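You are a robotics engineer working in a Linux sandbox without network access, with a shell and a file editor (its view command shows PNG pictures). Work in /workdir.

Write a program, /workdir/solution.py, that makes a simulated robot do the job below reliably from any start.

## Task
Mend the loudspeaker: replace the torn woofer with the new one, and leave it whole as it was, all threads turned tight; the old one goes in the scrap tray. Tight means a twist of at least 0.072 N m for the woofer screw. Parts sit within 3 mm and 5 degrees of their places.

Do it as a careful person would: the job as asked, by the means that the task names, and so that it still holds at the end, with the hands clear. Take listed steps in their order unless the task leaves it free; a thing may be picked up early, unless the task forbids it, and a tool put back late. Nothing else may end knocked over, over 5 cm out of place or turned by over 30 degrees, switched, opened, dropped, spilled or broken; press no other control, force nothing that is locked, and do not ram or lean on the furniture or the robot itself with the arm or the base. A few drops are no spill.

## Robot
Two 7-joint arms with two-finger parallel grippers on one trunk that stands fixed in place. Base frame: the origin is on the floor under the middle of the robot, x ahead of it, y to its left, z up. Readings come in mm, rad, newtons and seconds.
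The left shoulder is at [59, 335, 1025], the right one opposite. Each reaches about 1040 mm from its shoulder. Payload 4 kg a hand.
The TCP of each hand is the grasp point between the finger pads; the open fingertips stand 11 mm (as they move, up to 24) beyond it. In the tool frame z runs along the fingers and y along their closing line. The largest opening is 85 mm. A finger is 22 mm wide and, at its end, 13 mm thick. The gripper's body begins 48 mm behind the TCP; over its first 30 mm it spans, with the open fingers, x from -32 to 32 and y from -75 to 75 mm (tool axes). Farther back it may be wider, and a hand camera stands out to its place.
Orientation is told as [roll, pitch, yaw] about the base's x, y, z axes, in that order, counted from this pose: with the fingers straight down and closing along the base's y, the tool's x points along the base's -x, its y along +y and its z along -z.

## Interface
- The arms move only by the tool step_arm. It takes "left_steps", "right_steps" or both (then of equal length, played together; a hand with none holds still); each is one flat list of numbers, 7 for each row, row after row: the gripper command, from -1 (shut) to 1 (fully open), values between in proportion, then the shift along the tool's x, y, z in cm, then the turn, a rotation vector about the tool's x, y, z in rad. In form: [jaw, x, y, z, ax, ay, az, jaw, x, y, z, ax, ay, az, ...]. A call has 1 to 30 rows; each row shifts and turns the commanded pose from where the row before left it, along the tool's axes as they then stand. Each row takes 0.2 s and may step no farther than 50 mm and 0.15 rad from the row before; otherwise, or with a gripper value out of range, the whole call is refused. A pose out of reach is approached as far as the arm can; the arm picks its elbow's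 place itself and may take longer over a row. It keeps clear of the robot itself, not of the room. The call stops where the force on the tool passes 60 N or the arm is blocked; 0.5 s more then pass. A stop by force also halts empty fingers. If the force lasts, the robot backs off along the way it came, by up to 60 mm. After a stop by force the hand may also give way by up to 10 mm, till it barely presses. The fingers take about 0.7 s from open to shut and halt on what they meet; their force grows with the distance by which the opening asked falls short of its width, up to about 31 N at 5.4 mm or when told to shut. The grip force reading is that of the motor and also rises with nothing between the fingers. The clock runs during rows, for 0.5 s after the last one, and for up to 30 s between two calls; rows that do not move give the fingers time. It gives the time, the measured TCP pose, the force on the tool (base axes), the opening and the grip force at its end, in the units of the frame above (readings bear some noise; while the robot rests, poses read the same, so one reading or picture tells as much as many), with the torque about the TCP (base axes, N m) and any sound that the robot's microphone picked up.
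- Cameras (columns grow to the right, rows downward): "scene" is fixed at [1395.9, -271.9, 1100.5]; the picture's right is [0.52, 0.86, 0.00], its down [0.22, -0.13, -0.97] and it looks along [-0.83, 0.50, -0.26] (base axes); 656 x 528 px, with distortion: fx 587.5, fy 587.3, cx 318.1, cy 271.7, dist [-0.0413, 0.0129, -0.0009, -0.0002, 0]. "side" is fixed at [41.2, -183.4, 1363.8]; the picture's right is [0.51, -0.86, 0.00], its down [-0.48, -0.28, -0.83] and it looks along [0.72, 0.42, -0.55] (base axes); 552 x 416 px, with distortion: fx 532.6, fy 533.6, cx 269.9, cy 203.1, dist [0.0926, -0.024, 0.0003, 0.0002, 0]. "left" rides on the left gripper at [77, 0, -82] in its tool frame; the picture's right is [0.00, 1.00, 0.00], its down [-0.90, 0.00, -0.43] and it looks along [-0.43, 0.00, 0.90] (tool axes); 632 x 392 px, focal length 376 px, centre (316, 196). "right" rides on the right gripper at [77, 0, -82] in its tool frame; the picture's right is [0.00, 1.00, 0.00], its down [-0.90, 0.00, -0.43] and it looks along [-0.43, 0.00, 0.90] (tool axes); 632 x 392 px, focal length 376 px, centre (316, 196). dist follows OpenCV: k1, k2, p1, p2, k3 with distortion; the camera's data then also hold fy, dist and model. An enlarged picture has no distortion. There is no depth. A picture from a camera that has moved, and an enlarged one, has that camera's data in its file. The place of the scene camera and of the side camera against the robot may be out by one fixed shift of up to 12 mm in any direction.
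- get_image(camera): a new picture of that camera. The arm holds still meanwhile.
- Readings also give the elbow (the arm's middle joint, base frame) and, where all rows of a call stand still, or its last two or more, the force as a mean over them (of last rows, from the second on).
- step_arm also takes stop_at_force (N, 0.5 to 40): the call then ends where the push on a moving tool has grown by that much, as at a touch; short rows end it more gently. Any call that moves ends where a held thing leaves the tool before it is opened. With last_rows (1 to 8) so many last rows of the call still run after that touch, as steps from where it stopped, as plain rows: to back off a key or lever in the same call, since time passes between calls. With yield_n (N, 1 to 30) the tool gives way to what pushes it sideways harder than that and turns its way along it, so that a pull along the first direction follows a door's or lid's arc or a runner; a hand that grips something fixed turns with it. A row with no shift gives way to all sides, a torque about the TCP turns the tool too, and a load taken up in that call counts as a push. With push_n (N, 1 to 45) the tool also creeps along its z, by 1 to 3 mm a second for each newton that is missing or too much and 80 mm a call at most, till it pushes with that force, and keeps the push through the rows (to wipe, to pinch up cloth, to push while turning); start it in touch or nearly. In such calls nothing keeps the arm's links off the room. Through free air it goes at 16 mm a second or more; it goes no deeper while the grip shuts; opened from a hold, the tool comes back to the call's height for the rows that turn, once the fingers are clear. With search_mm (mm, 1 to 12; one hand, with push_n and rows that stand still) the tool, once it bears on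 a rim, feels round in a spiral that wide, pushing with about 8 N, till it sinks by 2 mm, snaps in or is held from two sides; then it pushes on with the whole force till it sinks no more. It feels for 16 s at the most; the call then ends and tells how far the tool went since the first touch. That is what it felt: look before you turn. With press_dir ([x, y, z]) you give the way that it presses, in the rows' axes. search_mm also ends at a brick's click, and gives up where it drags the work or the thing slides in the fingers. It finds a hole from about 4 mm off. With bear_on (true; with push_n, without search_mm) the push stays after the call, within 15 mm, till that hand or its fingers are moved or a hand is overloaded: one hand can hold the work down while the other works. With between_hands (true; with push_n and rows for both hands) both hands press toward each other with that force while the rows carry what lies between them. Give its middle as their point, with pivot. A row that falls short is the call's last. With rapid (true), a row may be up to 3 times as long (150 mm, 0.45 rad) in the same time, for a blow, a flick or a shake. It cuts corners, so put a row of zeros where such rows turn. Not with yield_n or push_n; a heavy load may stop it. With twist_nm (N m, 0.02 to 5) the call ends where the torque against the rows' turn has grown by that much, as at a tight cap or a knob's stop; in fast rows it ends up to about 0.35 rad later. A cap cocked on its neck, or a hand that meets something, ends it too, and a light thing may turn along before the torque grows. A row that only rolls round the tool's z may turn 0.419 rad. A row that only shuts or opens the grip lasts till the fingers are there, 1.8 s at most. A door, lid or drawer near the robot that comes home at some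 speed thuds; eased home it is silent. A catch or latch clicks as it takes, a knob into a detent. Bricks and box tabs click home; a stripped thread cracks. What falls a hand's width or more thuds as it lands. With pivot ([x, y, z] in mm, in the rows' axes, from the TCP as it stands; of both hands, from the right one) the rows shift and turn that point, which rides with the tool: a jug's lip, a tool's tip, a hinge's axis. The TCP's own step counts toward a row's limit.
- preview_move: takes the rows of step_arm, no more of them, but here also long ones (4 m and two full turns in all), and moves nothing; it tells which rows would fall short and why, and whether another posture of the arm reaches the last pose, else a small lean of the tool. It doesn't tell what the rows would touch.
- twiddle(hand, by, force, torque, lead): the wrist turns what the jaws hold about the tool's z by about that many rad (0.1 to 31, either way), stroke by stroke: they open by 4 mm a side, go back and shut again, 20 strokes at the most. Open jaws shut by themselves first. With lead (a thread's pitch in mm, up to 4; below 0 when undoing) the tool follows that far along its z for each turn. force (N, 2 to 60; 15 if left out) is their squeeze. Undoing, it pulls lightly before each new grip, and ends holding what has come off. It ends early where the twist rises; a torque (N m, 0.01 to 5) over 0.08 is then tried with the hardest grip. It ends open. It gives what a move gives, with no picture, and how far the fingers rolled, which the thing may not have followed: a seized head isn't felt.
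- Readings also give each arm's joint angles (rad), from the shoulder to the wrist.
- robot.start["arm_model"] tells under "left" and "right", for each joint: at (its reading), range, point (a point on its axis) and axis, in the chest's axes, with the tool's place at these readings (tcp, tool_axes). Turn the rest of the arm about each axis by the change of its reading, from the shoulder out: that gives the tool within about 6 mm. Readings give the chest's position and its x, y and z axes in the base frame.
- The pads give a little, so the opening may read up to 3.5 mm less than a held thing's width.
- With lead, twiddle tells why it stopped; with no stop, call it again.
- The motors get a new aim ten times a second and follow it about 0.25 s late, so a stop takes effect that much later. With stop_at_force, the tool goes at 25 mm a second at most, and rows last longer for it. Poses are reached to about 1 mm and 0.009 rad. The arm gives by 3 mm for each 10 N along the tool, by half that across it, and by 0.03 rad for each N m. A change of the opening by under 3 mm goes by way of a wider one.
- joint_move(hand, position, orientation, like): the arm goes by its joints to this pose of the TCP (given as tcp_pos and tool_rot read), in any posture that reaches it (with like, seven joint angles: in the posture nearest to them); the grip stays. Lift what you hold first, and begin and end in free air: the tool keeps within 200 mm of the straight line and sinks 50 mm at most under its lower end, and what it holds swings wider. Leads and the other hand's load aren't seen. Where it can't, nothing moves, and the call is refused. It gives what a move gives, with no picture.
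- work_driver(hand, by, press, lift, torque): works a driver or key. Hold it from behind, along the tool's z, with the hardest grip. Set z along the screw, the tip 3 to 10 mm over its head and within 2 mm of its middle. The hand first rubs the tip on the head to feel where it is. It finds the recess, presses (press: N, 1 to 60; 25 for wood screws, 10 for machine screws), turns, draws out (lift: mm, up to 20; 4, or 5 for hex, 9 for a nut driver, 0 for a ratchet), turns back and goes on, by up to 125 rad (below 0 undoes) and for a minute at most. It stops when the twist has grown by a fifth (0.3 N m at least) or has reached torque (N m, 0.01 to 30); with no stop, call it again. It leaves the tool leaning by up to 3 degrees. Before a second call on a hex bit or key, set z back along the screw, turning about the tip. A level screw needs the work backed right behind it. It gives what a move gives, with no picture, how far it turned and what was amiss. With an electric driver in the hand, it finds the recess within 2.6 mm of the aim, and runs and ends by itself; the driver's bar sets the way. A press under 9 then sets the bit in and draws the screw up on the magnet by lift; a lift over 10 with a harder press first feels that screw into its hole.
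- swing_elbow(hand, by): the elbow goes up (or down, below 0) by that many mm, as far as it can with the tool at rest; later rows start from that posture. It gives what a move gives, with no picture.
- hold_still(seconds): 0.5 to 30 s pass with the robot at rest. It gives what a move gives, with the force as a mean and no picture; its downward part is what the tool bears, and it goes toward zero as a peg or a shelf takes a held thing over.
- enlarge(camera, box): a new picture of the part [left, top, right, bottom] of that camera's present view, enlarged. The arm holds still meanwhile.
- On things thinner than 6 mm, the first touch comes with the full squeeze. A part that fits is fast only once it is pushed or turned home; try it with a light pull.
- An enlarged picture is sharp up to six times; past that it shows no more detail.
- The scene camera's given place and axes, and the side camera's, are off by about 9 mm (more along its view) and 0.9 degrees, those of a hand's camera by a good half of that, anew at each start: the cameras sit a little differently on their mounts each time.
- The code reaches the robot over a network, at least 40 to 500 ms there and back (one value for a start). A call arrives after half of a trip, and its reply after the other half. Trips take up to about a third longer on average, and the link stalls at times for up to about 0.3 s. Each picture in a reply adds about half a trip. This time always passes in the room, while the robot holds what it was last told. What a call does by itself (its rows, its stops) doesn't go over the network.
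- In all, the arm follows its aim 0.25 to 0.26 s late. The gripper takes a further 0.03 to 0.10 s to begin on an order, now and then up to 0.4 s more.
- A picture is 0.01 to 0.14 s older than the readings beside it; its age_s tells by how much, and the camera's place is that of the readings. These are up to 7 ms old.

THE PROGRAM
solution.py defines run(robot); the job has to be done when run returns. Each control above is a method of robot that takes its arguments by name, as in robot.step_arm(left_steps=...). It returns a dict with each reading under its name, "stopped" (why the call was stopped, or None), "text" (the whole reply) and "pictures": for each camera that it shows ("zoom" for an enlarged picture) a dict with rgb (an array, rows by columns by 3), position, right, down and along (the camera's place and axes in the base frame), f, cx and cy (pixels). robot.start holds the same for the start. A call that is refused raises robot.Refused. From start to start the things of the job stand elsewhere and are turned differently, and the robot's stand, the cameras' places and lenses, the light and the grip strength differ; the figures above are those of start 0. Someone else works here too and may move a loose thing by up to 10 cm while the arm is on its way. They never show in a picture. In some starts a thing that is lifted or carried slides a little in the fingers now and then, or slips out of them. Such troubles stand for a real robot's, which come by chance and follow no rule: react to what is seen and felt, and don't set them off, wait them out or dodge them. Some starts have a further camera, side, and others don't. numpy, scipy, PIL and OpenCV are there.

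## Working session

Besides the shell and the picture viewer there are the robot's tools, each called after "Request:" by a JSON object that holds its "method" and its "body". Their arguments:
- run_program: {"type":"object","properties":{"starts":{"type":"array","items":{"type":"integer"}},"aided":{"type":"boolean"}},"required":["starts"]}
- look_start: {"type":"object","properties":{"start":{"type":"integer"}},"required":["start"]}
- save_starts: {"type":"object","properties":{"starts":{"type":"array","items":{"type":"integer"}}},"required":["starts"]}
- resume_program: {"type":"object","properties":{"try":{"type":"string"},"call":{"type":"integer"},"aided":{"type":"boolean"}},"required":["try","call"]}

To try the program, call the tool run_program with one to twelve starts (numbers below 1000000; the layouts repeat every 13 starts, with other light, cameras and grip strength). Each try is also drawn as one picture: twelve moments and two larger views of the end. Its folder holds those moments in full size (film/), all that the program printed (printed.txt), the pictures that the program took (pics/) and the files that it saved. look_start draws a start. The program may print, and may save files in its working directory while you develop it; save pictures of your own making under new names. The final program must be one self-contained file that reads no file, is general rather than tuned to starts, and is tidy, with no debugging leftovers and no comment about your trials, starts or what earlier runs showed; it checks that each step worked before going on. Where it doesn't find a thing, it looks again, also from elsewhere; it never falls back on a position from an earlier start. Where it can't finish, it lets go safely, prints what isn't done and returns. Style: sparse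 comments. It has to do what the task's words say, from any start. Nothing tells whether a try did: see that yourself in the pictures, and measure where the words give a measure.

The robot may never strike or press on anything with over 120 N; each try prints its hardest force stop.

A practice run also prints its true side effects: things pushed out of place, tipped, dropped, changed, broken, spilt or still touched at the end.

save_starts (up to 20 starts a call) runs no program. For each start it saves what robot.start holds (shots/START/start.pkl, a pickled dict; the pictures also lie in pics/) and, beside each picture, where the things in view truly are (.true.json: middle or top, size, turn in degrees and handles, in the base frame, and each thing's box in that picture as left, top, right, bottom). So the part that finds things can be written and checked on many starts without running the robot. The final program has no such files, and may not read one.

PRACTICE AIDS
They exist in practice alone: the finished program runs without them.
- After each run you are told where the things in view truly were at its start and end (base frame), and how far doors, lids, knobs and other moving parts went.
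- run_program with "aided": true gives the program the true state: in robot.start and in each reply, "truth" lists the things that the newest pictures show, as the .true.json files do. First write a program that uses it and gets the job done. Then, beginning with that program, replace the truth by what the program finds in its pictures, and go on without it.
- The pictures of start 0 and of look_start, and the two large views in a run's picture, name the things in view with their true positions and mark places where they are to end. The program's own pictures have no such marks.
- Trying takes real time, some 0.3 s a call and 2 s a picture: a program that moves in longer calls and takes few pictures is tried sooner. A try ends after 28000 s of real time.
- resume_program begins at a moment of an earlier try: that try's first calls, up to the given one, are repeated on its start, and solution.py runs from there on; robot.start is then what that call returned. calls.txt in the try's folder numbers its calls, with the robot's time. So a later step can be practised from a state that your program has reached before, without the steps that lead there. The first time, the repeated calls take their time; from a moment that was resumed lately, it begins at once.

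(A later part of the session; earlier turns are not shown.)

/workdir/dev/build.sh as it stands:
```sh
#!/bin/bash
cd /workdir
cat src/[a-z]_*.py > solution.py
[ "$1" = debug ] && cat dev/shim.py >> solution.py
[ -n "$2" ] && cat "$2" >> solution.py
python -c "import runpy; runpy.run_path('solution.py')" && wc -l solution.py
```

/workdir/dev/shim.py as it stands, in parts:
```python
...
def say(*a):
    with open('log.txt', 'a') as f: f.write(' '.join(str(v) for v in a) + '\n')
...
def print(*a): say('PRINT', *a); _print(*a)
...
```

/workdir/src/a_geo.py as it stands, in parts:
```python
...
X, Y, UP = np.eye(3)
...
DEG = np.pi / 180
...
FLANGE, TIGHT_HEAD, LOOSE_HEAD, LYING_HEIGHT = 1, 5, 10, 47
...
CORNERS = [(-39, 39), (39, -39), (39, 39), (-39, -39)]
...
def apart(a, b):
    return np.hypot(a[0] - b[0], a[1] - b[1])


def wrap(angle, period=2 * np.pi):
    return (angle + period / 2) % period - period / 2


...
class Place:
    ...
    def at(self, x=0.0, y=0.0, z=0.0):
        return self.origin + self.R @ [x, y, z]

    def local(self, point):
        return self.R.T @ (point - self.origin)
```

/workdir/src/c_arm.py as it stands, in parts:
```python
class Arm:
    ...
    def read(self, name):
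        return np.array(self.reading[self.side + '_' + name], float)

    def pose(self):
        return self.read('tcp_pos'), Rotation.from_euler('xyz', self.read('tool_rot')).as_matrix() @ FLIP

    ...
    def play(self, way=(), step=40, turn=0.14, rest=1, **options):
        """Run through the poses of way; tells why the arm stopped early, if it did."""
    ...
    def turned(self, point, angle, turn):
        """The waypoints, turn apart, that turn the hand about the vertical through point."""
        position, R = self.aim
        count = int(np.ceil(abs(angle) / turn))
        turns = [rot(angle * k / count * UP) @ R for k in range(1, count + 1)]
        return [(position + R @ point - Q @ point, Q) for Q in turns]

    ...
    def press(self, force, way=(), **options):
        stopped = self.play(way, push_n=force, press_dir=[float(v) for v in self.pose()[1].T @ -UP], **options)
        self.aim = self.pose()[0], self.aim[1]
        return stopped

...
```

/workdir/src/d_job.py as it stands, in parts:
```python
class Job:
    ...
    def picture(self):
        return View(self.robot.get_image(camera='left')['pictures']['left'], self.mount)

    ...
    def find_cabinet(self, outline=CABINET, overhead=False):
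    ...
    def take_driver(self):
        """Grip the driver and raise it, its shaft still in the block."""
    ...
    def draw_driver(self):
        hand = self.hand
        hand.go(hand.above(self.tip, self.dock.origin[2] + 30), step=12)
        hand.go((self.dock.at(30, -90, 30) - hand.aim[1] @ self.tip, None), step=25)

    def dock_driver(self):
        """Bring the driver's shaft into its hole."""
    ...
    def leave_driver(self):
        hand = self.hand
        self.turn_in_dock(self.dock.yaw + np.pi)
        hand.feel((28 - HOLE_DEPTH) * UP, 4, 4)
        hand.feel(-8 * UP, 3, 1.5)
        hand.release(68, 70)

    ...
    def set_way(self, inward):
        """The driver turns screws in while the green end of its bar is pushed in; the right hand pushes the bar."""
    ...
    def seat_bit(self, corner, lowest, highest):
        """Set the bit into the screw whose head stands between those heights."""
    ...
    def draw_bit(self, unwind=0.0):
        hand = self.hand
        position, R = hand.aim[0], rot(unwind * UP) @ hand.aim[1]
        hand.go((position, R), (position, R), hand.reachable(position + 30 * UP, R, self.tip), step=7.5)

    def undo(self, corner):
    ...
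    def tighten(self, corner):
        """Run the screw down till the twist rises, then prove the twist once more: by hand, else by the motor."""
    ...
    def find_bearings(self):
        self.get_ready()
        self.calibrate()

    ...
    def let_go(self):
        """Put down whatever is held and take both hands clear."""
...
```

Request:
{"method": "run_program", "body": {"starts": [201,202,206], "aided": true}}

```text
start 201: the program ran to its end; ended at 302 s after 251 calls; force stops 0; side effects: none; picture: runs/041_start201/film.png
truly, at the start (base frame, mm): spare loudspeaker middle [639.0, 80.0, 806.0], turned 0.0 degrees; new woofer middle [441.0, 21.0, 773.0], turned -177.0 degrees; woofer screw middle [600.0, 1.0, 867.0], turned 0.0 degrees; woofer screw middle [600.0, 79.0, 867.0], turned 0.0 degrees; woofer screw middle [678.0, 1.0, 867.0], turned 0.0 degrees; woofer screw middle [678.0, 79.0, 867.0], turned 0.0 degrees; torn woofer middle [639.0, 40.0, 853.0], turned 0.0 degrees; scrap tray top [835.0, 25.0, 744.0], turned 0.0 degrees; electric cross screwdriver middle [379.0, 214.0, 899.0], turned -16.0 degrees; cross screwdriver middle [459.0, 191.0, 841.0], turned -16.0 degrees; way bar (green end pushed in: it drives in; red: o middle [380.0, 219.0, 848.0], slid to -5.0 (shut -5.0, open 5.0); electric cross screwdriver shaft middle [378.0, 214.0, 795.0], turned to -0.0 degrees (shut 0.0, open 360.0); tool block middle [419.0, 202.0, 775.0], turned -16.0 degrees; leaflet middle [731.0, 419.0, 873.0], turned -9.0 degrees
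truly, at the end (base frame, mm): spare loudspeaker middle [640.0, 80.0, 806.0], turned 0.0 degrees; new woofer middle [441.0, 21.0, 773.0], turned -177.0 degrees; woofer screw middle [601.0, 1.0, 867.0], turned 0.0 degrees; woofer screw middle [601.0, 79.0, 872.0], turned 147.0 degrees; woofer screw middle [679.0, 1.0, 867.0], turned 0.0 degrees; woofer screw middle [679.0, 79.0, 867.0], turned 0.0 degrees; torn woofer middle [640.0, 40.0, 853.0], turned 0.0 degrees; scrap tray top [835.0, 25.0, 744.0], turned 0.0 degrees; electric cross screwdriver middle [382.0, 215.0, 899.0], turned -16.0 degrees; way bar (green end pushed in: it drives in; red: o middle [381.0, 219.0, 848.0], slid to -5.0 (shut -5.0, open 5.0); cross screwdriver middle [459.0, 191.0, 841.0], turned -16.0 degrees; electric cross screwdriver shaft middle [378.0, 213.0, 795.0], turned to 83011.2 degrees (shut 0.0, open 360.0); tool block middle [419.0, 202.0, 775.0], turned -16.0 degrees
truly, parts that move: way bar (green end pushed in: it drives in; red: o slides from -5 (shut) to 5 (open) mm: -5 at the start, -5 to -5 on the way, -5 at the end; electric cross screwdriver shaft turns from 0 (shut) to 360 (open) degrees: -0 at the start, -0 to 83011.2 on the way, 83011.2 at the end
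stopped the bit did not go into a screw

start 202: the program ran to its end; ended at 374 s after 245 calls; force stops 0; side effects: none; picture: runs/041_start202/film.png
truly, at the start (base frame, mm): spare loudspeaker middle [628.0, 111.0, 806.0], turned -5.0 degrees; new woofer middle [397.0, 51.0, 773.0], turned -85.0 degrees; woofer screw middle [583.0, 35.0, 867.0], turned -5.0 degrees; woofer screw middle [589.0, 113.0, 867.0], turned -5.0 degrees; woofer screw middle [660.0, 29.0, 867.0], turned -5.0 degrees; woofer screw middle [667.0, 107.0, 867.0], turned -5.0 degrees; torn woofer middle [625.0, 71.0, 853.0], turned -5.0 degrees; scrap tray top [835.0, 75.0, 744.0], turned 0.0 degrees; electric cross screwdriver middle [362.0, 248.0, 899.0], turned -14.0 degrees; cross screwdriver middle [443.0, 227.0, 841.0], turned -14.0 degrees; way bar (green end pushed in: it drives in; red: o middle [363.0, 252.0, 848.0], slid to -5.0 (shut -5.0, open 5.0); electric cross screwdriver shaft middle [362.0, 247.0, 795.0], turned to -0.0 degrees (shut 0.0, open 360.0); tool block middle [403.0, 237.0, 775.0], turned -14.0 degrees
truly, at the end (base frame, mm): spare loudspeaker middle [628.0, 111.0, 806.0], turned -5.0 degrees; new woofer middle [397.0, 51.0, 773.0], turned -85.0 degrees; woofer screw middle [583.0, 35.0, 867.0], turned -5.0 degrees; woofer screw middle [589.0, 113.0, 872.0], turned 110.0 degrees; woofer screw middle [661.0, 29.0, 867.0], turned -5.0 degrees; woofer screw middle [667.0, 106.0, 867.0], turned -5.0 degrees; torn woofer middle [625.0, 71.0, 853.0], turned -5.0 degrees; scrap tray top [835.0, 75.0, 744.0], turned 0.0 degrees; electric cross screwdriver middle [360.0, 246.0, 899.0], turned -14.0 degrees; way bar (green end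 pushed in: it drives in; red: o middle [362.0, 252.0, 849.0], slid to -5.0 (shut -5.0, open 5.0); cross screwdriver middle [442.0, 226.0, 841.0], turned -14.0 degrees; electric cross screwdriver shaft middle [361.0, 248.0, 795.0], turned to 48956.6 degrees (shut 0.0, open 360.0); tool block middle [402.0, 237.0, 775.0], turned -14.0 degrees
truly, parts that move: way bar (green end pushed in: it drives in; red: o slides from -5 (shut) to 5 (open) mm: -5 at the start, -5 to -5 on the way, -5 at the end; electric cross screwdriver shaft turns from 0 (shut) to 360 (open) degrees: -0 at the start, -0 to 48956.6 on the way, 48956.6 at the end
stopped the bit did not go into a screw

start 206: the program ran to its end; ended at 250 s after 190 calls; force stops 0; side effects: none; picture: runs/041_start206/film.png
truly, at the start (base frame, mm): spare loudspeaker middle [646.0, 46.0, 806.0], turned 6.0 degrees; new woofer middle [379.0, -31.0, 773.0], turned 40.0 degrees; woofer screw middle [615.0, -37.0, 867.0], turned 6.0 degrees; woofer screw middle [607.0, 41.0, 867.0], turned 6.0 degrees; woofer screw middle [693.0, -28.0, 867.0], turned 6.0 degrees; woofer screw middle [685.0, 49.0, 867.0], turned 6.0 degrees; torn woofer middle [650.0, 6.0, 853.0], turned 6.0 degrees; scrap tray top [835.0, 25.0, 744.0], turned 0.0 degrees; electric cross screwdriver middle [350.0, 110.0, 899.0], turned 25.0 degrees; cross screwdriver middle [426.0, 144.0, 841.0], turned 25.0 degrees; way bar (green end pushed in: it drives in; red: o middle [348.0, 114.0, 848.0], slid to -5.0 (shut -5.0, open 5.0); electric cross screwdriver shaft middle [351.0, 109.0, 795.0], turned to -0.0 degrees (shut 0.0, open 360.0); tool block middle [389.0, 127.0, 775.0], turned 25.0 degrees;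 leaflet middle [728.0, 390.0, 873.0], turned -18.0 degrees
truly, at the end (base frame, mm): spare loudspeaker middle [646.0, 46.0, 806.0], turned 6.0 degrees; new woofer middle [379.0, -31.0, 773.0], turned 40.0 degrees; woofer screw middle [615.0, -36.0, 867.0], turned 6.0 degrees; woofer screw middle [607.0, 42.0, 872.0], turned 95.0 degrees; woofer screw middle [693.0, -28.0, 867.0], turned 6.0 degrees; woofer screw middle [685.0, 50.0, 867.0], turned 6.0 degrees; torn woofer middle [650.0, 7.0, 853.0], turned 6.0 degrees; scrap tray top [835.0, 25.0, 744.0], turned 0.0 degrees; cross screwdriver middle [423.0, 148.0, 841.0], turned 25.0 degrees; way bar (green end pushed in: it drives in; red: o middle [496.0, 117.0, 766.0], slid to 5.0 (shut -5.0, open 5.0); electric cross screwdriver middle [529.0, 155.0, 761.0], turned -41.0 degrees; electric cross screwdriver shaft middle [461.0, 77.0, 761.0], turned to 98412.1 degrees (shut 0.0, open 360.0); tool block middle [387.0, 130.0, 775.0], turned 25.0 degrees; scrap tray middle [835.0, 25.0, 755.0], turned 0.0 degrees; leaflet middle [728.0, 390.0, 873.0], turned -18.0 degrees; screw stand middle [859.0, 157.0, 746.0], turned 2.0 degrees
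truly, parts that move: way bar (green end pushed in: it drives in; red: o slides from -5 (shut) to 5 (open) mm: -5 at the start, -5 to 5 on the way, 5 at the end; electric cross screwdriver shaft turns from 0 (shut) to 360 (open) degrees: -0 at the start, -0.1 to 98412.1 on the way, 98412.1 at the end
stopped the left arm did not get there: out of reach
```

```bash
cd /workdir; for s in 201 202 206; do echo == $s; grep -E "#CURVE|#DRAW|crack|PRINT" runs/041_start$s/log.txt | sed 's/\.0 / /g; s/\.0$//; s/:0\./:./g; s/:-0\./:-./g'; done
```

```text
== 201
#CURVE (-39, 39) tipz 6.2 0:.00:5 4:-.03:9 8:.02:14 12:.00:17 16:-.01:21 20:.00:25 24:-.01:29 28:-.03:33 32:.01:37 36:-.01:41 40:.01:45 44:.02:50 48:.00:53 52:.01:57 56:-.02:62 60:-.01:66 64:.02:69 68:-.05:73 72:.02:78 76:.00:81 80:-.02:85 84:-.01:87 88:.00:33 92:-.01:153 96:-.04:-100 100:-.05:-68 104:-.06:50
#CURVE (-39, 39) tipz 6.1 0:-.06:158 -4:-.02:-103 -8:-.02:6 -12:-.04:94 -16:-.05:-170 -20:-.07:-75 -24:-.03:19 -28:-.06:97 -32:-.07:-159 -36:-.09:-54 -40:-.05:42 -44:-.07:129 -48:-.09:-154 -52:-.06:-67 -56:-.03:10 -60:-.06:107 -64:-.06:-158 -68:-.06:-80 -72:-.05:26 -76:-.03:103 -80:-.02:-165 -84:-.05:-85 -88:-.06:138 -92:-.05:-135 -96:-.07:-41 -100:-.07:49 -104:-.05:119 -108:-.01:-172 -112:-.01:-86 -116:-.07:-80 -120:-.07:-70 -124:-.07:-88 -128:-.03:-108 -132:-.04:-66 -136:-.04:28 -140:-.04:123 -144:.01:-133 -148:-.07:-65 -152:-.05:40 -156:-.03:-46 -160:-.05:41
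PRINT stopped the bit did not go into a screw
== 202
#CURVE (-39, 39) tipz 3.8 0:-.01:-5 4:.02:-5 8:-.01:-5 12:.01:-5 16:-.01:-5 20:.02:-5 24:.00:-5 28:.00:-5 32:-.01:-5 36:-.01:-5 40:-.01:-5 44:.00:-5 48:.00:-5 52:.02:-5 56:-.03:-5 60:.05:-5 64:.00:-5 68:-.01:-5 72:.03:-5 76:-.02:-5 80:.03:-5 84:.02:-5 88:-.02:-5 92:.01:-5 96:.00:-5 100:.00:-5 104:.00:81
#CURVE (-39, 39) tipz 7.1 0:.00:144 -4:.00:164 -8:-.03:-12 -12:.02:173 -16:-.01:-133 -20:.00:-123 -24:.00:-30 -28:.00:7 -32:-.01:136 -36:.00:-114 -40:-.03:-55 -44:.01:-16 -48:-.02:66 -52:-.01:140 -56:.03:174 -60:.01:-172 -64:-.03:166 -68:-.02:127 -72:-.01:39 -76:-.02:-14 -80:.00:-75 -84:.00:-100 -88:.01:164 -92:-.01:-160 -96:.00:91 -100:.00:-25 -104:.02:-175 -108:.00:32 -112:-.05:-87 -116:.00:70 -120:-.03:161 -124:.02:-102 -128:.01:11 -132:.01:74 -136:-.02:143 -140:.00:62 -144:.02:-109 -148:-.01:82 -152:.00:-72 -156:.01:136 -160:-.03:-55
PRINT stopped the bit did not go into a screw
== 206
#CURVE (-39, 39) tipz 6.6 0:-.02:6 4:.01:6 8:-.03:9 12:-.01:14 16:.04:18 20:.01:22 24:-.05:25 28:-.01:30 32:.01:33 36:.01:38 40:-.01:41 44:-.03:45 48:-.01:49 52:.01:53 56:.03:57 60:.01:61 64:-.01:66 68:-.02:70 72:-.03:72 76:.00:-170 80:.02:125 84:-.03:-4 88:.01:55 92:-.03:-48 96:-.06:-76 100:-.01:-100 104:-.05:-111
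#CURVE (-39, 39) tipz 6.6 0:-.05:158 -4:-.06:104 -8:-.06:68 -12:-.08:40 -16:-.05:-6 -20:-.06:-52 -24:-.06:-98 -28:-.05:-143 -32:-.05:172 -36:-.05:119 -40:-.05:74 -44:-.05:28 -48:-.03:-26 -52:-.05:-61 -56:-.03:-105 -60:-.01:-131 -64:-.01:-175 -68:-.03:142 -72:-.04:89 -76:-.03:55 -80:-.07:21 -84:-.04:-32 -88:-.02:-75 -92:.00:-118 -96:-.04:-161 -100:-.05:147 -104:.00:114 -108:-.01:54 -112:-.02:12 -116:.00:-40 -120:-.02:-81 -124:-.04:-114 -128:-.04:-156 -132:.00:160 -136:.01:142 -140:-.02:97 -144:-.02:51 -148:-.05:5 -152:-.06:11 -156:-.01:-45 -160:-.04:73
PRINT stopped the left arm did not get there: out of reach
```

```bash
cd /workdir; cat > dev/x8.py <<'EOF'


def _yaw(j, c):
    j.picture()
    return next((s['yaw'] for s in _S if apart(j.cabinet.local(np.array(s['centre'])), c) < 8), None)
def _steps(j, c, step, count, limit, name, most=99):
    hand = j.hand; y0 = _yaw(j, c); out = [(0, round(float(hand.read('torque')[2]), 2), y0)]
    for k in range(count):
        hand.play(hand.turned(j.tip, step, 0.03), rest=4)
        tz = float(hand.read('torque')[2]); y = _yaw(j, c)
        out.append((round((k + 1) * step / DEG), round(tz, 2), y))
        if abs(tz) > limit or abs(wrap(y - y0, 360)) > most: break
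    say('#CURVE', name, c, 'tipz %.1f' % j.cabinet.local(hand.at(j.tip))[2], 'Fz', hand.read('force')[2], ' '.join('%d:%.2f:%s' % o for o in out))
def _in(j, c):
    hand = j.hand
    j.seat_bit(c, TIGHT_HEAD, LOOSE_HEAD)
    for _ in range(14):
        if j.cabinet.local(hand.at(j.tip))[2] < 2.4: break
        hand.press(2, hand.turned(j.tip, -0.06, 0.02), rest=3, twist_nm=0.07)
    hand.aim = hand.pose()[0] + 0.3 * UP, hand.aim[1]
def _r(robot):
    j = Job(robot); hand = j.hand
    try:
        j.find_bearings()
        j.find_cabinet(); j.take_driver(); j.set_way(False); j.draw_driver()
        c = CORNERS[3]
        _in(j, c); _steps(j, c, -0.035, 25, 0.2, 'factory fwd'); j.draw_bit(0.05)
        for c in CORNERS: j.undo(c)
        j.dock_driver(); j.set_way(True); j.draw_driver()
        draw = j.draw_bit
        def logged(unwind=0.0):
            a = _yaw(j, c); tz = hand.read('torque')[2]; draw(unwind); say('#DRAW', c, tz, a, _yaw(j, c))
        for c in CORNERS:
            j.draw_bit = logged; j.tighten(c); j.draw_bit = draw
        for c in CORNERS[0], CORNERS[3]:
            _in(j, c); _steps(j, c, -0.035, 25, 0.22, 'fwd'); _steps(j, c, 0.035, 30, 0.4, 'back', 20); _steps(j, c, -0.035, 36, 0.22, 'fwd again'); j.draw_bit(0.05)
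        j.dock_driver(); j.set_way(False); j.leave_driver()
        print('done')
    except (Trouble, robot.Refused) as e:
        print('stopped', e)
    j.let_go()
_run = _r
EOF
dev/build.sh debug dev/x8.py
```

```text
1267 solution.py
```

Request:
{"method": "run_program", "body": {"starts": [201,202,206], "aided": true}}

```text
start 201: the program ran to its end; ended at 796 s after 630 calls; force stops 0; side effects: none; picture: runs/042_start201/film.png
truly, at the start (base frame, mm): spare loudspeaker middle [639.0, 80.0, 806.0], turned 0.0 degrees; new woofer middle [441.0, 21.0, 773.0], turned -177.0 degrees; woofer screw middle [600.0, 1.0, 867.0], turned 0.0 degrees; woofer screw middle [600.0, 79.0, 867.0], turned 0.0 degrees; woofer screw middle [678.0, 1.0, 867.0], turned 0.0 degrees; woofer screw middle [678.0, 79.0, 867.0], turned 0.0 degrees; torn woofer middle [639.0, 40.0, 853.0], turned 0.0 degrees; scrap tray top [835.0, 25.0, 744.0], turned 0.0 degrees; electric cross screwdriver middle [379.0, 214.0, 899.0], turned -16.0 degrees; cross screwdriver middle [459.0, 191.0, 841.0], turned -16.0 degrees; way bar (green end pushed in: it drives in; red: o middle [380.0, 219.0, 848.0], slid to -5.0 (shut -5.0, open 5.0); electric cross screwdriver shaft middle [378.0, 214.0, 795.0], turned to -0.0 degrees (shut 0.0, open 360.0); tool block middle [419.0, 202.0, 775.0], turned -16.0 degrees; leaflet middle [731.0, 419.0, 873.0], turned -9.0 degrees
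truly, at the end (base frame, mm): spare loudspeaker middle [639.0, 81.0, 806.0], turned 0.0 degrees; new woofer middle [441.0, 21.0, 773.0], turned -177.0 degrees; woofer screw middle [600.0, 2.0, 867.0], turned 145.0 degrees; woofer screw middle [600.0, 80.0, 867.0], turned -136.0 degrees; woofer screw middle [678.0, 2.0, 867.0], turned 172.0 degrees; woofer screw middle [678.0, 80.0, 867.0], turned 125.0 degrees; torn woofer middle [639.0, 41.0, 853.0], turned 0.0 degrees; scrap tray top [835.0, 25.0, 744.0], turned 0.0 degrees; electric cross screwdriver middle [381.0, 216.0, 899.0], turned -15.0 degrees; way bar (green end pushed in: it drives in; red: o middle [381.0, 221.0, 848.0], slid to -5.0 (shut -5.0, open 5.0); cross screwdriver middle [458.0, 192.0, 841.0], turned -16.0 degrees; electric cross screwdriver shaft middle [378.0, 215.0, 795.0], turned to -947.9 degrees (shut 0.0, open 360.0); tool block middle [419.0, 203.0, 775.0], turned -16.0 degrees
truly, parts that move: way bar (green end pushed in: it drives in; red: o slides from -5 (shut) to 5 (open) mm: -5 at the start, -5 to 5 on the way, -5 at the end; electric cross screwdriver shaft turns from 0 (shut) to 360 (open) degrees: -0 at the start, -947.9 to 15622.3 on the way, -947.9 at the end
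done

start 202: the program ran to its end; ended at 197 s after 94 calls; force stops 0; side effects: none; picture: runs/042_start202/film.png
truly, at the start (base frame, mm): spare loudspeaker middle [628.0, 111.0, 806.0], turned -5.0 degrees; new woofer middle [397.0, 51.0, 773.0], turned -85.0 degrees; woofer screw middle [583.0, 35.0, 867.0], turned -5.0 degrees; woofer screw middle [589.0, 113.0, 867.0], turned -5.0 degrees; woofer screw middle [660.0, 29.0, 867.0], turned -5.0 degrees; woofer screw middle [667.0, 107.0, 867.0], turned -5.0 degrees; torn woofer middle [625.0, 71.0, 853.0], turned -5.0 degrees; scrap tray top [835.0, 75.0, 744.0], turned 0.0 degrees; electric cross screwdriver middle [362.0, 248.0, 899.0], turned -14.0 degrees; cross screwdriver middle [443.0, 227.0, 841.0], turned -14.0 degrees; way bar (green end pushed in: it drives in; red: o middle [363.0, 252.0, 848.0], slid to -5.0 (shut -5.0, open 5.0); electric cross screwdriver shaft middle [362.0, 247.0, 795.0], turned to -0.0 degrees (shut 0.0, open 360.0); tool block middle [403.0, 237.0, 775.0], turned -14.0 degrees
truly, at the end (base frame, mm): spare loudspeaker middle [628.0, 110.0, 806.0], turned -5.0 degrees; new woofer middle [398.0, 52.0, 773.0], turned -85.0 degrees; woofer screw middle [583.0, 35.0, 872.0], turned 134.0 degrees; woofer screw middle [589.0, 113.0, 867.0], turned -5.0 degrees; woofer screw middle [660.0, 28.0, 867.0], turned -5.0 degrees; woofer screw middle [667.0, 106.0, 867.0], turned -5.0 degrees; torn woofer middle [625.0, 70.0, 853.0], turned -4.0 degrees; scrap tray top [835.0, 75.0, 744.0], turned 0.0 degrees; cross screwdriver middle [443.0, 227.0, 841.0], turned -14.0 degrees; way bar (green end pushed in: it drives in; red: o middle [430.0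, 147.0, 766.0], slid to 5.0 (shut -5.0, open 5.0); electric cross screwdriver shaft middle [387.0, 179.0, 761.0], turned to 8101.7 degrees (shut 0.0, open 360.0); tool block middle [403.0, 237.0, 775.0], turned -14.0 degrees; electric cross screwdriver middle [470.0, 116.0, 761.0], turned -127.0 degrees
truly, parts that move: way bar (green end pushed in: it drives in; red: o slides from -5 (shut) to 5 (open) mm: -5 at the start, -5 to 5 on the way, 5 at the end; electric cross screwdriver shaft turns from 0 (shut) to 360 (open) degrees: -0 at the start, -0.1 to 8101.7 on the way, 8101.7 at the end
stopped the driver is not in the hand as it should be

start 206: the program ran to its end; ended at 869 s after 626 calls; force stops 0; side effects: none; picture: runs/042_start206/film.png
truly, at the start (base frame, mm): spare loudspeaker middle [646.0, 46.0, 806.0], turned 6.0 degrees; new woofer middle [379.0, -31.0, 773.0], turned 40.0 degrees; woofer screw middle [615.0, -37.0, 867.0], turned 6.0 degrees; woofer screw middle [607.0, 41.0, 867.0], turned 6.0 degrees; woofer screw middle [693.0, -28.0, 867.0], turned 6.0 degrees; woofer screw middle [685.0, 49.0, 867.0], turned 6.0 degrees; torn woofer middle [650.0, 6.0, 853.0], turned 6.0 degrees; scrap tray top [835.0, 25.0, 744.0], turned 0.0 degrees; electric cross screwdriver middle [350.0, 110.0, 899.0], turned 25.0 degrees; cross screwdriver middle [426.0, 144.0, 841.0], turned 25.0 degrees; way bar (green end pushed in: it drives in; red: o middle [348.0, 114.0, 848.0], slid to -5.0 (shut -5.0, open 5.0); electric cross screwdriver shaft middle [351.0, 109.0, 795.0], turned to -0.0 degrees (shut 0.0, open 360.0); tool block middle [389.0, 127.0, 775.0], turned 25.0 degrees; leaflet middle [728.0, 390.0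, 873.0], turned -18.0 degrees
truly, at the end (base frame, mm): spare loudspeaker middle [646.0, 46.0, 806.0], turned 6.0 degrees; new woofer middle [379.0, -31.0, 773.0], turned 40.0 degrees; woofer screw middle [615.0, -36.0, 867.0], turned 87.0 degrees; woofer screw middle [607.0, 41.0, 867.0], turned 121.0 degrees; woofer screw middle [692.0, -29.0, 867.0], turned 2.0 degrees; woofer screw middle [685.0, 49.0, 867.0], turned 12.0 degrees; torn woofer middle [650.0, 6.0, 853.0], turned 6.0 degrees; scrap tray top [835.0, 25.0, 744.0], turned 0.0 degrees; electric cross screwdriver middle [352.0, 109.0, 899.0], turned 25.0 degrees; way bar (green end pushed in: it drives in; red: o middle [349.0, 114.0, 848.0], slid to -5.0 (shut -5.0, open 5.0); cross screwdriver middle [427.0, 146.0, 841.0], turned 25.0 degrees; electric cross screwdriver shaft middle [351.0, 109.0, 795.0], turned to 355.9 degrees (shut 0.0, open 360.0); tool block middle [389.0, 127.0, 775.0], turned 25.0 degrees
truly, parts that move: way bar (green end pushed in: it drives in; red: o slides from -5 (shut) to 5 (open) mm: -5 at the start, -5 to 5 on the way, -5 at the end; electric cross screwdriver shaft turns from 0 (shut) to 360 (open) degrees: -0 at the start, -0 to 16474.2 on the way, 355.9 at the end
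done
```

```bash
cd /workdir; for s in 201 202 206; do echo == $s; grep -E "#CURVE|#DRAW|crack|PRINT" runs/042_start$s/log.txt | sed 's/\.0 / /g; s/\.0$//; s/:0\./:./g; s/:-0\./:-./g'; done
```

```text
== 201
#CURVE factory fwd (-39, -39) tipz 1.9 Fz -0.7 0:.06:0 -2:.06:-1 -4:.00:5 -6:.00:5 -8:.01:5 -10:.00:5 -12:.02:5 -14:.02:4 -16:.04:2 -18:.03:0 -20:.03:-2 -22:.06:-3 -24:-.01:-4 -26:.07:-6 -28:.10:-8 -30:.06:-9 -32:.09:-11 -34:.09:-13 -36:.07:-15 -38:.09:-16 -40:-.04:-16 -42:-.02:-16 -44:.01:-16 -46:.02:-16 -48:.03:-16 -50:.05:-16
#DRAW (-39, 39) 0.01 -138 -138
#DRAW (39, -39) 0.15 172 171
#DRAW (39, 39) 0.21 122 122
#DRAW (-39, -39) 0.21 146 146
#CURVE fwd (-39, 39) tipz 2.1 Fz -3.6 0:.01:-138 -2:-.01:-138 -4:.00:-138 -6:.00:-138 -8:-.02:-137 -10:.00:-137 -12:.01:-137 -14:.00:-137 -16:.01:-137 -18:.02:-137 -20:.07:-137 -22:-.02:-137 -24:.02:-137 -26:-.01:-137 -28:.01:-137 -30:-.04:-137 -32:.00:-137 -34:.00:-137 -36:-.02:-137 -38:.03:-137 -40:.00:-137 -42:-.05:-137 -44:.02:-137 -46:-.02:-137 -48:-.03:-137 -50:-.01:-137
#CURVE back (-39, 39) tipz 1.8 Fz -3.1 0:-.01:-137 2:.02:-137 4:-.01:-137 6:.02:-137 8:-.03:-137 10:-.02:-137 12:.00:-137 14:.04:-137 16:.02:-137 18:-.04:-137 20:-.02:-137 22:.00:-137 24:-.03:-137 26:-.05:-137 28:.02:-137 30:-.01:-137 32:-.05:-137 34:.00:-137 36:.03:-137 38:.01:-137 40:.00:-137 42:.01:-137 44:.00:-137 46:.02:-137 48:-.01:-137 50:.01:-137 52:.03:-137 54:-.01:-137 56:.01:-137 58:.04:-137 60:.02:-137
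#CURVE fwd again (-39, 39) tipz 1.8 Fz -3.4 0:.02:-137 -2:-.01:-137 -4:-.01:-137 -6:.01:-137 -8:.00:-137 -10:-.01:-137 -12:.02:-137 -14:-.03:-137 -16:-.02:-137 -18:.03:-137 -20:-.05:-137 -22:.01:-137 -24:-.02:-137 -26:-.01:-137 -28:-.01:-137 -30:-.02:-137 -32:-.03:-137 -34:.00:-137 -36:-.03:-137 -38:.01:-137 -40:.01:-137 -42:-.01:-137 -44:.00:-137 -46:.00:-137 -48:.02:-137 -50:-.01:-137 -52:-.01:-137 -54:.01:-137 -56:-.01:-137 -58:-.02:-137 -60:-.02:-137 -62:.00:-137 -64:-.01:-137 -66:-.01:-137 -68:.02:-137 -70:-.03:-137 -72:.01:-137
#CURVE fwd (-39, -39) tipz 0.3 Fz 0.1 0:-.03:146 -2:-.01:146 -4:-.05:146 -6:-.04:146 -8:.03:146 -10:.00:146 -12:-.03:146 -14:-.01:146 -16:.02:146 -18:.01:146 -20:-.01:146 -22:-.05:146 -24:.02:146 -26:-.03:146 -28:.00:146 -30:-.01:146 -32:.04:146 -34:-.01:146 -36:.00:146 -38:-.02:146 -40:-.01:147 -42:.01:147 -44:-.05:147 -46:.02:144 -48:.01:144 -50:.00:144
#CURVE back (-39, -39) tipz 2.1 Fz 0.4 0:.00:144 2:.01:144 4:.01:144 6:.00:144 8:-.02:144 10:-.01:144 12:-.02:144 14:-.03:144 16:-.03:144 18:.03:144 20:.00:144 22:-.02:144 24:.01:144 26:.01:144 28:-.01:144 30:.02:144 32:-.01:144 34:.00:144 36:-.02:144 38:-.01:144 40:-.02:144 42:-.06:144 44:-.06:144 46:.03:144 48:.00:144 50:-.02:144 52:-.03:144 54:.01:144 56:-.02:144 58:-.05:144 60:.02:144
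#CURVE fwd again (-39, -39) tipz 2.2 Fz 5.3 0:.02:144 -2:.01:144 -4:-.03:144 -6:-.02:144 -8:-.01:144 -10:-.03:144 -12:-.02:144 -14:-.02:144 -16:.00:145 -18:-.02:145 -20:-.04:145 -22:.00:145 -24:-.01:145 -26:.03:145 -28:.01:145 -30:-.01:145 -32:.04:145 -34:.00:145 -36:.04:145 -38:-.01:145 -40:-.02:145 -42:.03:145 -44:.00:145 -46:.05:145 -48:.04:145 -50:.01:145 -52:.01:145 -54:.04:145 -56:.03:145 -58:.05:145 -60:.04:145 -62:.03:145 -64:.06:145 -66:.05:145 -68:.01:145 -70:.03:145 -72:.06:145
PRINT done
== 202
#CURVE factory fwd (-39, -39) tipz 8.2 Fz 7.3 0:.19:-38 -2:-.05:-40 -4:.01:-40 -6:-.01:-40 -8:-.01:-40 -10:.00:-40 -12:-.01:-93 -14:-.02:-50 -16:-.01:-26 -18:-.03:-3 -20:.02:72
PRINT stopped the driver is not in the hand as it should be
== 206
#CURVE factory fwd (-39, -39) tipz 2.5 Fz -0.4 0:.02:6 -2:.00:6 -4:-.02:6 -6:.04:6 -8:-.02:6 -10:-.01:6 -12:.01:6 -14:.00:6 -16:.00:6 -18:.01:6 -20:-.01:6 -22:.00:6 -24:-.05:6 -26:.01:6 -28:.01:6 -30:.02:6 -32:-.01:6 -34:.00:6 -36:-.02:6 -38:.02:6 -40:.00:6 -42:-.04:6 -44:.00:6 -46:.00:6 -48:-.04:6 -50:.02:6
#DRAW (-39, 39) 0.15 114 114
#DRAW (39, -39) 0.2 1 1
#DRAW (39, 39) 0 10 10
#DRAW (-39, -39) 0.11 85 85
#CURVE fwd (-39, 39) tipz 3.5 Fz -1 0:.00:114 -2:-.01:114 -4:.04:114 -6:-.03:115 -8:.02:115 -10:.01:115 -12:.01:115 -14:-.01:115 -16:.01:115 -18:-.01:115 -20:.00:115 -22:-.01:115 -24:-.02:115 -26:-.01:115 -28:.03:115 -30:-.01:115 -32:.00:115 -34:-.01:115 -36:.01:116 -38:-.02:116 -40:-.01:116 -42:.00:116 -44:-.01:116 -46:.00:116 -48:-.02:116 -50:.01:118
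#CURVE back (-39, 39) tipz 2.5 Fz -2.9 0:.01:118 2:.00:118 4:-.01:118 6:.01:118 8:.02:118 10:.00:118 12:-.01:118 14:-.03:118 16:.03:118 18:.02:118 20:.04:118 22:.00:118 24:-.02:118 26:-.04:118 28:.01:118 30:-.01:118 32:.01:118 34:.01:118 36:-.01:118 38:.03:118 40:.07:118 42:-.02:118 44:-.01:118 46:-.01:118 48:.00:118 50:.02:118 52:.00:118 54:.01:118 56:-.01:118 58:.00:118 60:.03:118
#CURVE fwd again (-39, 39) tipz 3.2 Fz -2.6 0:.03:118 -2:.00:118 -4:-.02:118 -6:.03:118 -8:-.03:118 -10:-.01:118 -12:-.03:118 -14:-.04:118 -16:.03:118 -18:.03:118 -20:-.04:118 -22:.00:118 -24:-.02:118 -26:-.02:118 -28:.01:118 -30:.02:119 -32:.01:120 -34:.02:120 -36:.00:120 -38:.02:120 -40:.00:120 -42:-.01:120 -44:.01:120 -46:.03:120 -48:.01:120 -50:.03:120 -52:-.01:120 -54:.02:120 -56:.06:120 -58:.01:120 -60:.04:121 -62:.00:121 -64:-.01:121 -66:-.01:121 -68:.02:121 -70:.00:121 -72:.01:121
#CURVE fwd (-39, -39) tipz 1.7 Fz 4.7 0:.00:85 -2:-.02:85 -4:-.02:85 -6:.01:85 -8:-.03:85 -10:.00:85 -12:-.01:85 -14:-.04:85 -16:-.01:85 -18:.02:85 -20:.02:85 -22:.00:85 -24:-.02:85 -26:.00:85 -28:-.05:85 -30:.03:85 -32:.01:85 -34:.01:84 -36:.01:85 -38:-.02:85 -40:-.03:85 -42:.04:85 -44:.02:85 -46:-.03:85 -48:.00:85 -50:.05:85
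#CURVE back (-39, -39) tipz 1.6 Fz 3 0:.05:85 2:.01:85 4:.04:85 6:.02:85 8:.01:85 10:.03:85 12:.03:85 14:.05:85 16:.02:85 18:.02:85 20:.05:85 22:.03:85 24:.04:85 26:-.01:85 28:.01:85 30:.01:85 32:-.02:85 34:.03:85 36:.03:85 38:.01:86 40:-.01:86 42:-.04:86 44:.02:86 46:.04:86 48:.02:86 50:.01:86 52:.01:86 54:.01:86 56:-.01:86 58:.01:86 60:.02:86
#CURVE fwd again (-39, -39) tipz 1.6 Fz 4.4 0:.02:86 -2:.02:86 -4:-.03:86 -6:.00:86 -8:-.03:86 -10:-.02:86 -12:.00:86 -14:.02:86 -16:.03:86 -18:.02:86 -20:.03:86 -22:.03:86 -24:.04:86 -26:-.02:86 -28:.00:86 -30:.00:86 -32:-.01:86 -34:.03:86 -36:.00:87 -38:.03:87 -40:.01:87 -42:.02:87 -44:-.01:87 -46:-.02:87 -48:.01:87 -50:-.02:87 -52:.01:87 -54:.02:87 -56:.02:87 -58:-.06:87 -60:.02:87 -62:.02:87 -64:.04:87 -66:.02:87 -68:.04:87 -70:.03:87 -72:-.03:87
PRINT done
```

```bash
cd /workdir; wc -l src/*.py; cat dev/build.sh; cat src/a_geo.py
```

```text
   98 src/a_geo.py
  185 src/b_vis.py
  129 src/c_arm.py
  712 src/d_job.py
 1124 total
#!/bin/bash
cd /workdir
cat src/[a-z]_*.py > solution.py
[ "$1" = debug ] && cat dev/shim.py >> solution.py
[ -n "$2" ] && cat "$2" >> solution.py
python -c "import runpy; runpy.run_path('solution.py')" && wc -l solution.py
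"""Replace the loudspeaker's torn woofer, using the left hand and its camera; the right hand flips the driver's bar."""
from contextlib import suppress

import cv2
import numpy as np
from scipy.optimize import least_squares
from scipy.spatial.transform import Rotation

X, Y, UP = np.eye(3)
FLIP = np.diag([-1.0, 1.0, -1.0])
SHOULDER = np.array([60.0, 335.0, 1025.0])
DEG = np.pi / 180
CAMERA_AT = np.array([76.9, 0.0, -81.6])
CAMERA_AXES = np.array([[0, 1, 0], [-0.90259, 0, -0.43051], [-0.43051, 0, 0.90259]]).T
FINGERTIPS, WRIST, REACH = np.array([0.0, 0.0, 22.0]), np.array([0.0, 0.0, -309.0]), 726
HAND_BALLS = np.array([[0, 42, -55, 20], [0, -42, -55, 20], [0, 0, -90, 45], [0, 0, -150, 46], [0, 0, -215, 48],
                       [70, 0, -95, 24], [50, 0, -150, 36]])

# Sizes of the parts in mm. The cabinet's own frame lies on its upper face, in the middle of the woofer.
CABINET_HEIGHT, WOOFER_HEIGHT, BLOCK_HEIGHT, TRAY_HEIGHT, TRAY_FLOOR, HOLE_DEPTH = 130, 51, 70, 30, 4, 64
DRIVER_LENGTH, DRIVER_GRIP, BAR_HEIGHT, SCREW_LENGTH = 220.25, 197, 102, 16
FLANGE, TIGHT_HEAD, LOOSE_HEAD, LYING_HEIGHT = 1, 5, 10, 47
PROOF_TWIST = 0.13
CORNERS = [(-39, 39), (39, -39), (39, 39), (-39, -39)]
PARKING = {(-39, 39): (-55, 136), (39, 39): (55, 136), (39, -39): (55, 86), (-39, -39): (-55, 86)}


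class Trouble(Exception):
    pass


class Slipped(Trouble):
    pass


def rot(vector):
    return Rotation.from_rotvec(vector).as_matrix()


def rotvec(R):
    return Rotation.from_matrix(R).as_rotvec()


def heading(angle):
    return np.array([np.cos(angle), np.sin(angle), 0.0])


def bearing(vector):
    return np.arctan2(vector[1], vector[0])


def level(point, z):
    return np.array([point[0], point[1], z], float)


def apart(a, b):
    return np.hypot(a[0] - b[0], a[1] - b[1])


def wrap(angle, period=2 * np.pi):
    return (angle + period / 2) % period - period / 2


def radial(point, shoulder=SHOULDER):
    return bearing(point - shoulder)


def attitude(yaw, lean=0.0, toward=None):
    """Fingers down and turned by yaw, then swung by lean toward a heading (the yaw itself if none)."""
    swing = np.cross(heading(yaw if toward is None else toward), UP)
    return rot(lean * swing) @ rot(yaw * UP) @ FLIP


def best_of(places, enough=0.0):
    return max((place for place in places if place and place.support >= enough), key=lambda p: p.support, default=None)


def around(step, count):
    """No offset first, then rings of offsets."""
    rings = [step * ring * heading(k * np.pi / (2 * ring) + k % 2 * np.pi * (ring == 2))
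             for ring in (1, 2) for k in range(4 * ring)]
    return ([np.zeros(3)] + rings)[:count]


class Place:
    """Where a level thing stands: a point of it and its turn about the vertical."""

    def __init__(self, origin, yaw, support=0.0):
        self.origin, self.yaw, self.support = np.array(origin, float), yaw, support
        self.R = rot(yaw * UP)

    def at(self, x=0.0, y=0.0, z=0.0):
        return self.origin + self.R @ [x, y, z]

    def local(self, point):
        return self.R.T @ (point - self.origin)
```

```bash
cd /workdir; cat src/c_arm.py
```

```text
class Arm:
    """One arm. sense is the way round that its wrist can turn the hand from pointing away from the shoulder."""

    def __init__(self, robot, side, sense):
        self.robot, self.side, self.sense, self.shoulder = robot, side, sense, SHOULDER * [1, sense, 1]
        self.reading, self.jaw, self.holding = robot.start, 1.0, None
        self.aim = self.pose()

    def read(self, name):
        return np.array(self.reading[self.side + '_' + name], float)

    def pose(self):
        return self.read('tcp_pos'), Rotation.from_euler('xyz', self.read('tool_rot')).as_matrix() @ FLIP

    def at(self, point):
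        position, R = self.pose()
        return position + R @ point

    def yaw_and_swing(self, position, R):
        axis = np.cross(-UP, R[:, 2])
        size = np.linalg.norm(axis)
        swing = axis / max(size, 1e-9) * np.arctan2(size, -R[2, 2])
        middle = radial(position, self.shoulder) + self.sense * 2.6
        return middle + wrap(bearing(rot(-swing) @ R @ FLIP @ X) - middle), swing

    def spare_reach(self, position, R):
        return REACH - np.linalg.norm(position + R @ WRIST - self.shoulder)

    def reachable(self, position, R, point):
        """That pose, leaned outward about point by a few degrees if the arm is too short for it."""
        swing, fixed = np.cross(heading(radial(position, self.shoulder)), UP), position + R @ point
        for lean in np.arange(0, 4.1, 0.5) * DEG:
            Q = rot(lean * swing) @ R
            if self.spare_reach(fixed - Q @ point, Q) > 0:
                break
        return fixed - Q @ point, Q

    def rows(self, way, step, turn):
        (position, R), rows = self.aim, []
        for goal, Q in way:
            Q = R if Q is None else Q
            (yaw, swing), (new_yaw, new_swing) = self.yaw_and_swing(position, R), self.yaw_and_swing(goal, Q)
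            angle = abs(new_yaw - yaw) + np.linalg.norm(new_swing - swing)
            count = int(np.ceil(max(1, np.linalg.norm(goal - position) / step, angle / turn)))
            for t in np.arange(1, count + 1) / count:
                N = rot(swing + t * (new_swing - swing)) @ rot((yaw + t * (new_yaw - yaw)) * UP) @ FLIP
                rows.append([self.jaw, *(R.T @ (goal - position) / count / 10), *rotvec(R.T @ N)])
                R = N
            position = np.array(goal, float)
        self.aim = position, R
        return rows

    def play(self, way=(), step=40, turn=0.14, rest=1, **options):
        """Run through the poses of way; tells why the arm stopped early, if it did."""
        rows = self.rows(way, step, turn) + [[self.jaw, 0, 0, 0, 0, 0, 0]] * rest
        for first in range(0, len(rows), 30):
            steps = [float(v) for row in rows[first:first + 30] for v in row]
            self.reading = self.robot.step_arm(**{self.side + '_steps': steps}, **options)
            stopped = self.reading['stopped'] or ('out of reach' if 'out of reach' in self.reading['text'] else None)
            if self.holding and (self.read('width') < 3 or 'left the tool' in (stopped or '')):
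                lost, self.holding, self.aim = self.holding, None, self.pose()
                raise Slipped(f'the {lost} slipped out of the hand')
            if stopped:
                self.aim = self.pose()
                return stopped
        return None

    def go(self, *way, step=40, trust=0.3, slack=15):
        goal = way[-1][0], next((R for _, R in way[::-1] if R is not None), self.aim[1])
        stopped = self.play(way, step)
        if stopped == 'out of reach':
            stopped = self.play([goal], step)
        position, R = self.pose()
        miss, tilt = position - goal[0], rotvec(R @ goal[1].T)
        if stopped and (stopped != 'out of reach' or np.linalg.norm(miss) > slack):
            raise Trouble(f'the {self.side} arm did not get there: {stopped}')
        if stopped or np.linalg.norm(miss) > 2.5 or np.linalg.norm(tilt) > 0.015:
            trust = 1.0
        self.aim = goal[0] + trust * miss, rot(trust * tilt) @ goal[1]

    def put(self, point, target, R, within=0.5, tries=4):
        for _ in range(tries):
            self.go(self.reachable(target - R @ point, R, point), step=15, trust=0.5)
            miss = self.at(point) - target
            if np.hypot(*miss[:2]) < within and abs(miss[2]) < 2 * within:
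                return

    def feel(self, shift, force, step):
        """Shift till something is touched; tells whether it was."""
        return bool(self.play([(self.aim[0] + shift, None)], step, stop_at_force=force))

    def rise(self, by, step=15):
        self.go((self.aim[0] + by * UP, None), step=step)

    def above(self, point, z):
        """The waypoint straight up that brings point to the height z, unless it is higher already."""
        position, R = self.aim
        return self.reachable(position + max(0.0, z - (position + R @ point)[2]) * UP, R, point)

    def turned(self, point, angle, turn):
        """The waypoints, turn apart, that turn the hand about the vertical through point."""
        position, R = self.aim
        count = int(np.ceil(abs(angle) / turn))
        turns = [rot(angle * k / count * UP) @ R for k in range(1, count + 1)]
        return [(position + R @ point - Q @ point, Q) for Q in turns]

    def set_jaw(self, width):
        self.jaw = width / 42.5 - 1

    def grip(self, width, rest=4):
        self.set_jaw(width)
        self.play(rest=rest)
        return self.read('width')

    def release(self, width, rise, step=15):
        self.holding = None
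        self.grip(width)
        self.rise(rise, step)

    def press(self, force, way=(), **options):
        stopped = self.play(way, push_n=force, press_dir=[float(v) for v in self.pose()[1].T @ -UP], **options)
        self.aim = self.pose()[0], self.aim[1]
        return stopped

    def twist(self, point, angle, turn, force, torque):
        """Press down and turn about the vertical through point; tells whether that torque came up."""
        return 'torque' in (self.press(force, self.turned(point, angle, turn), rest=0, twist_nm=torque) or '')
```

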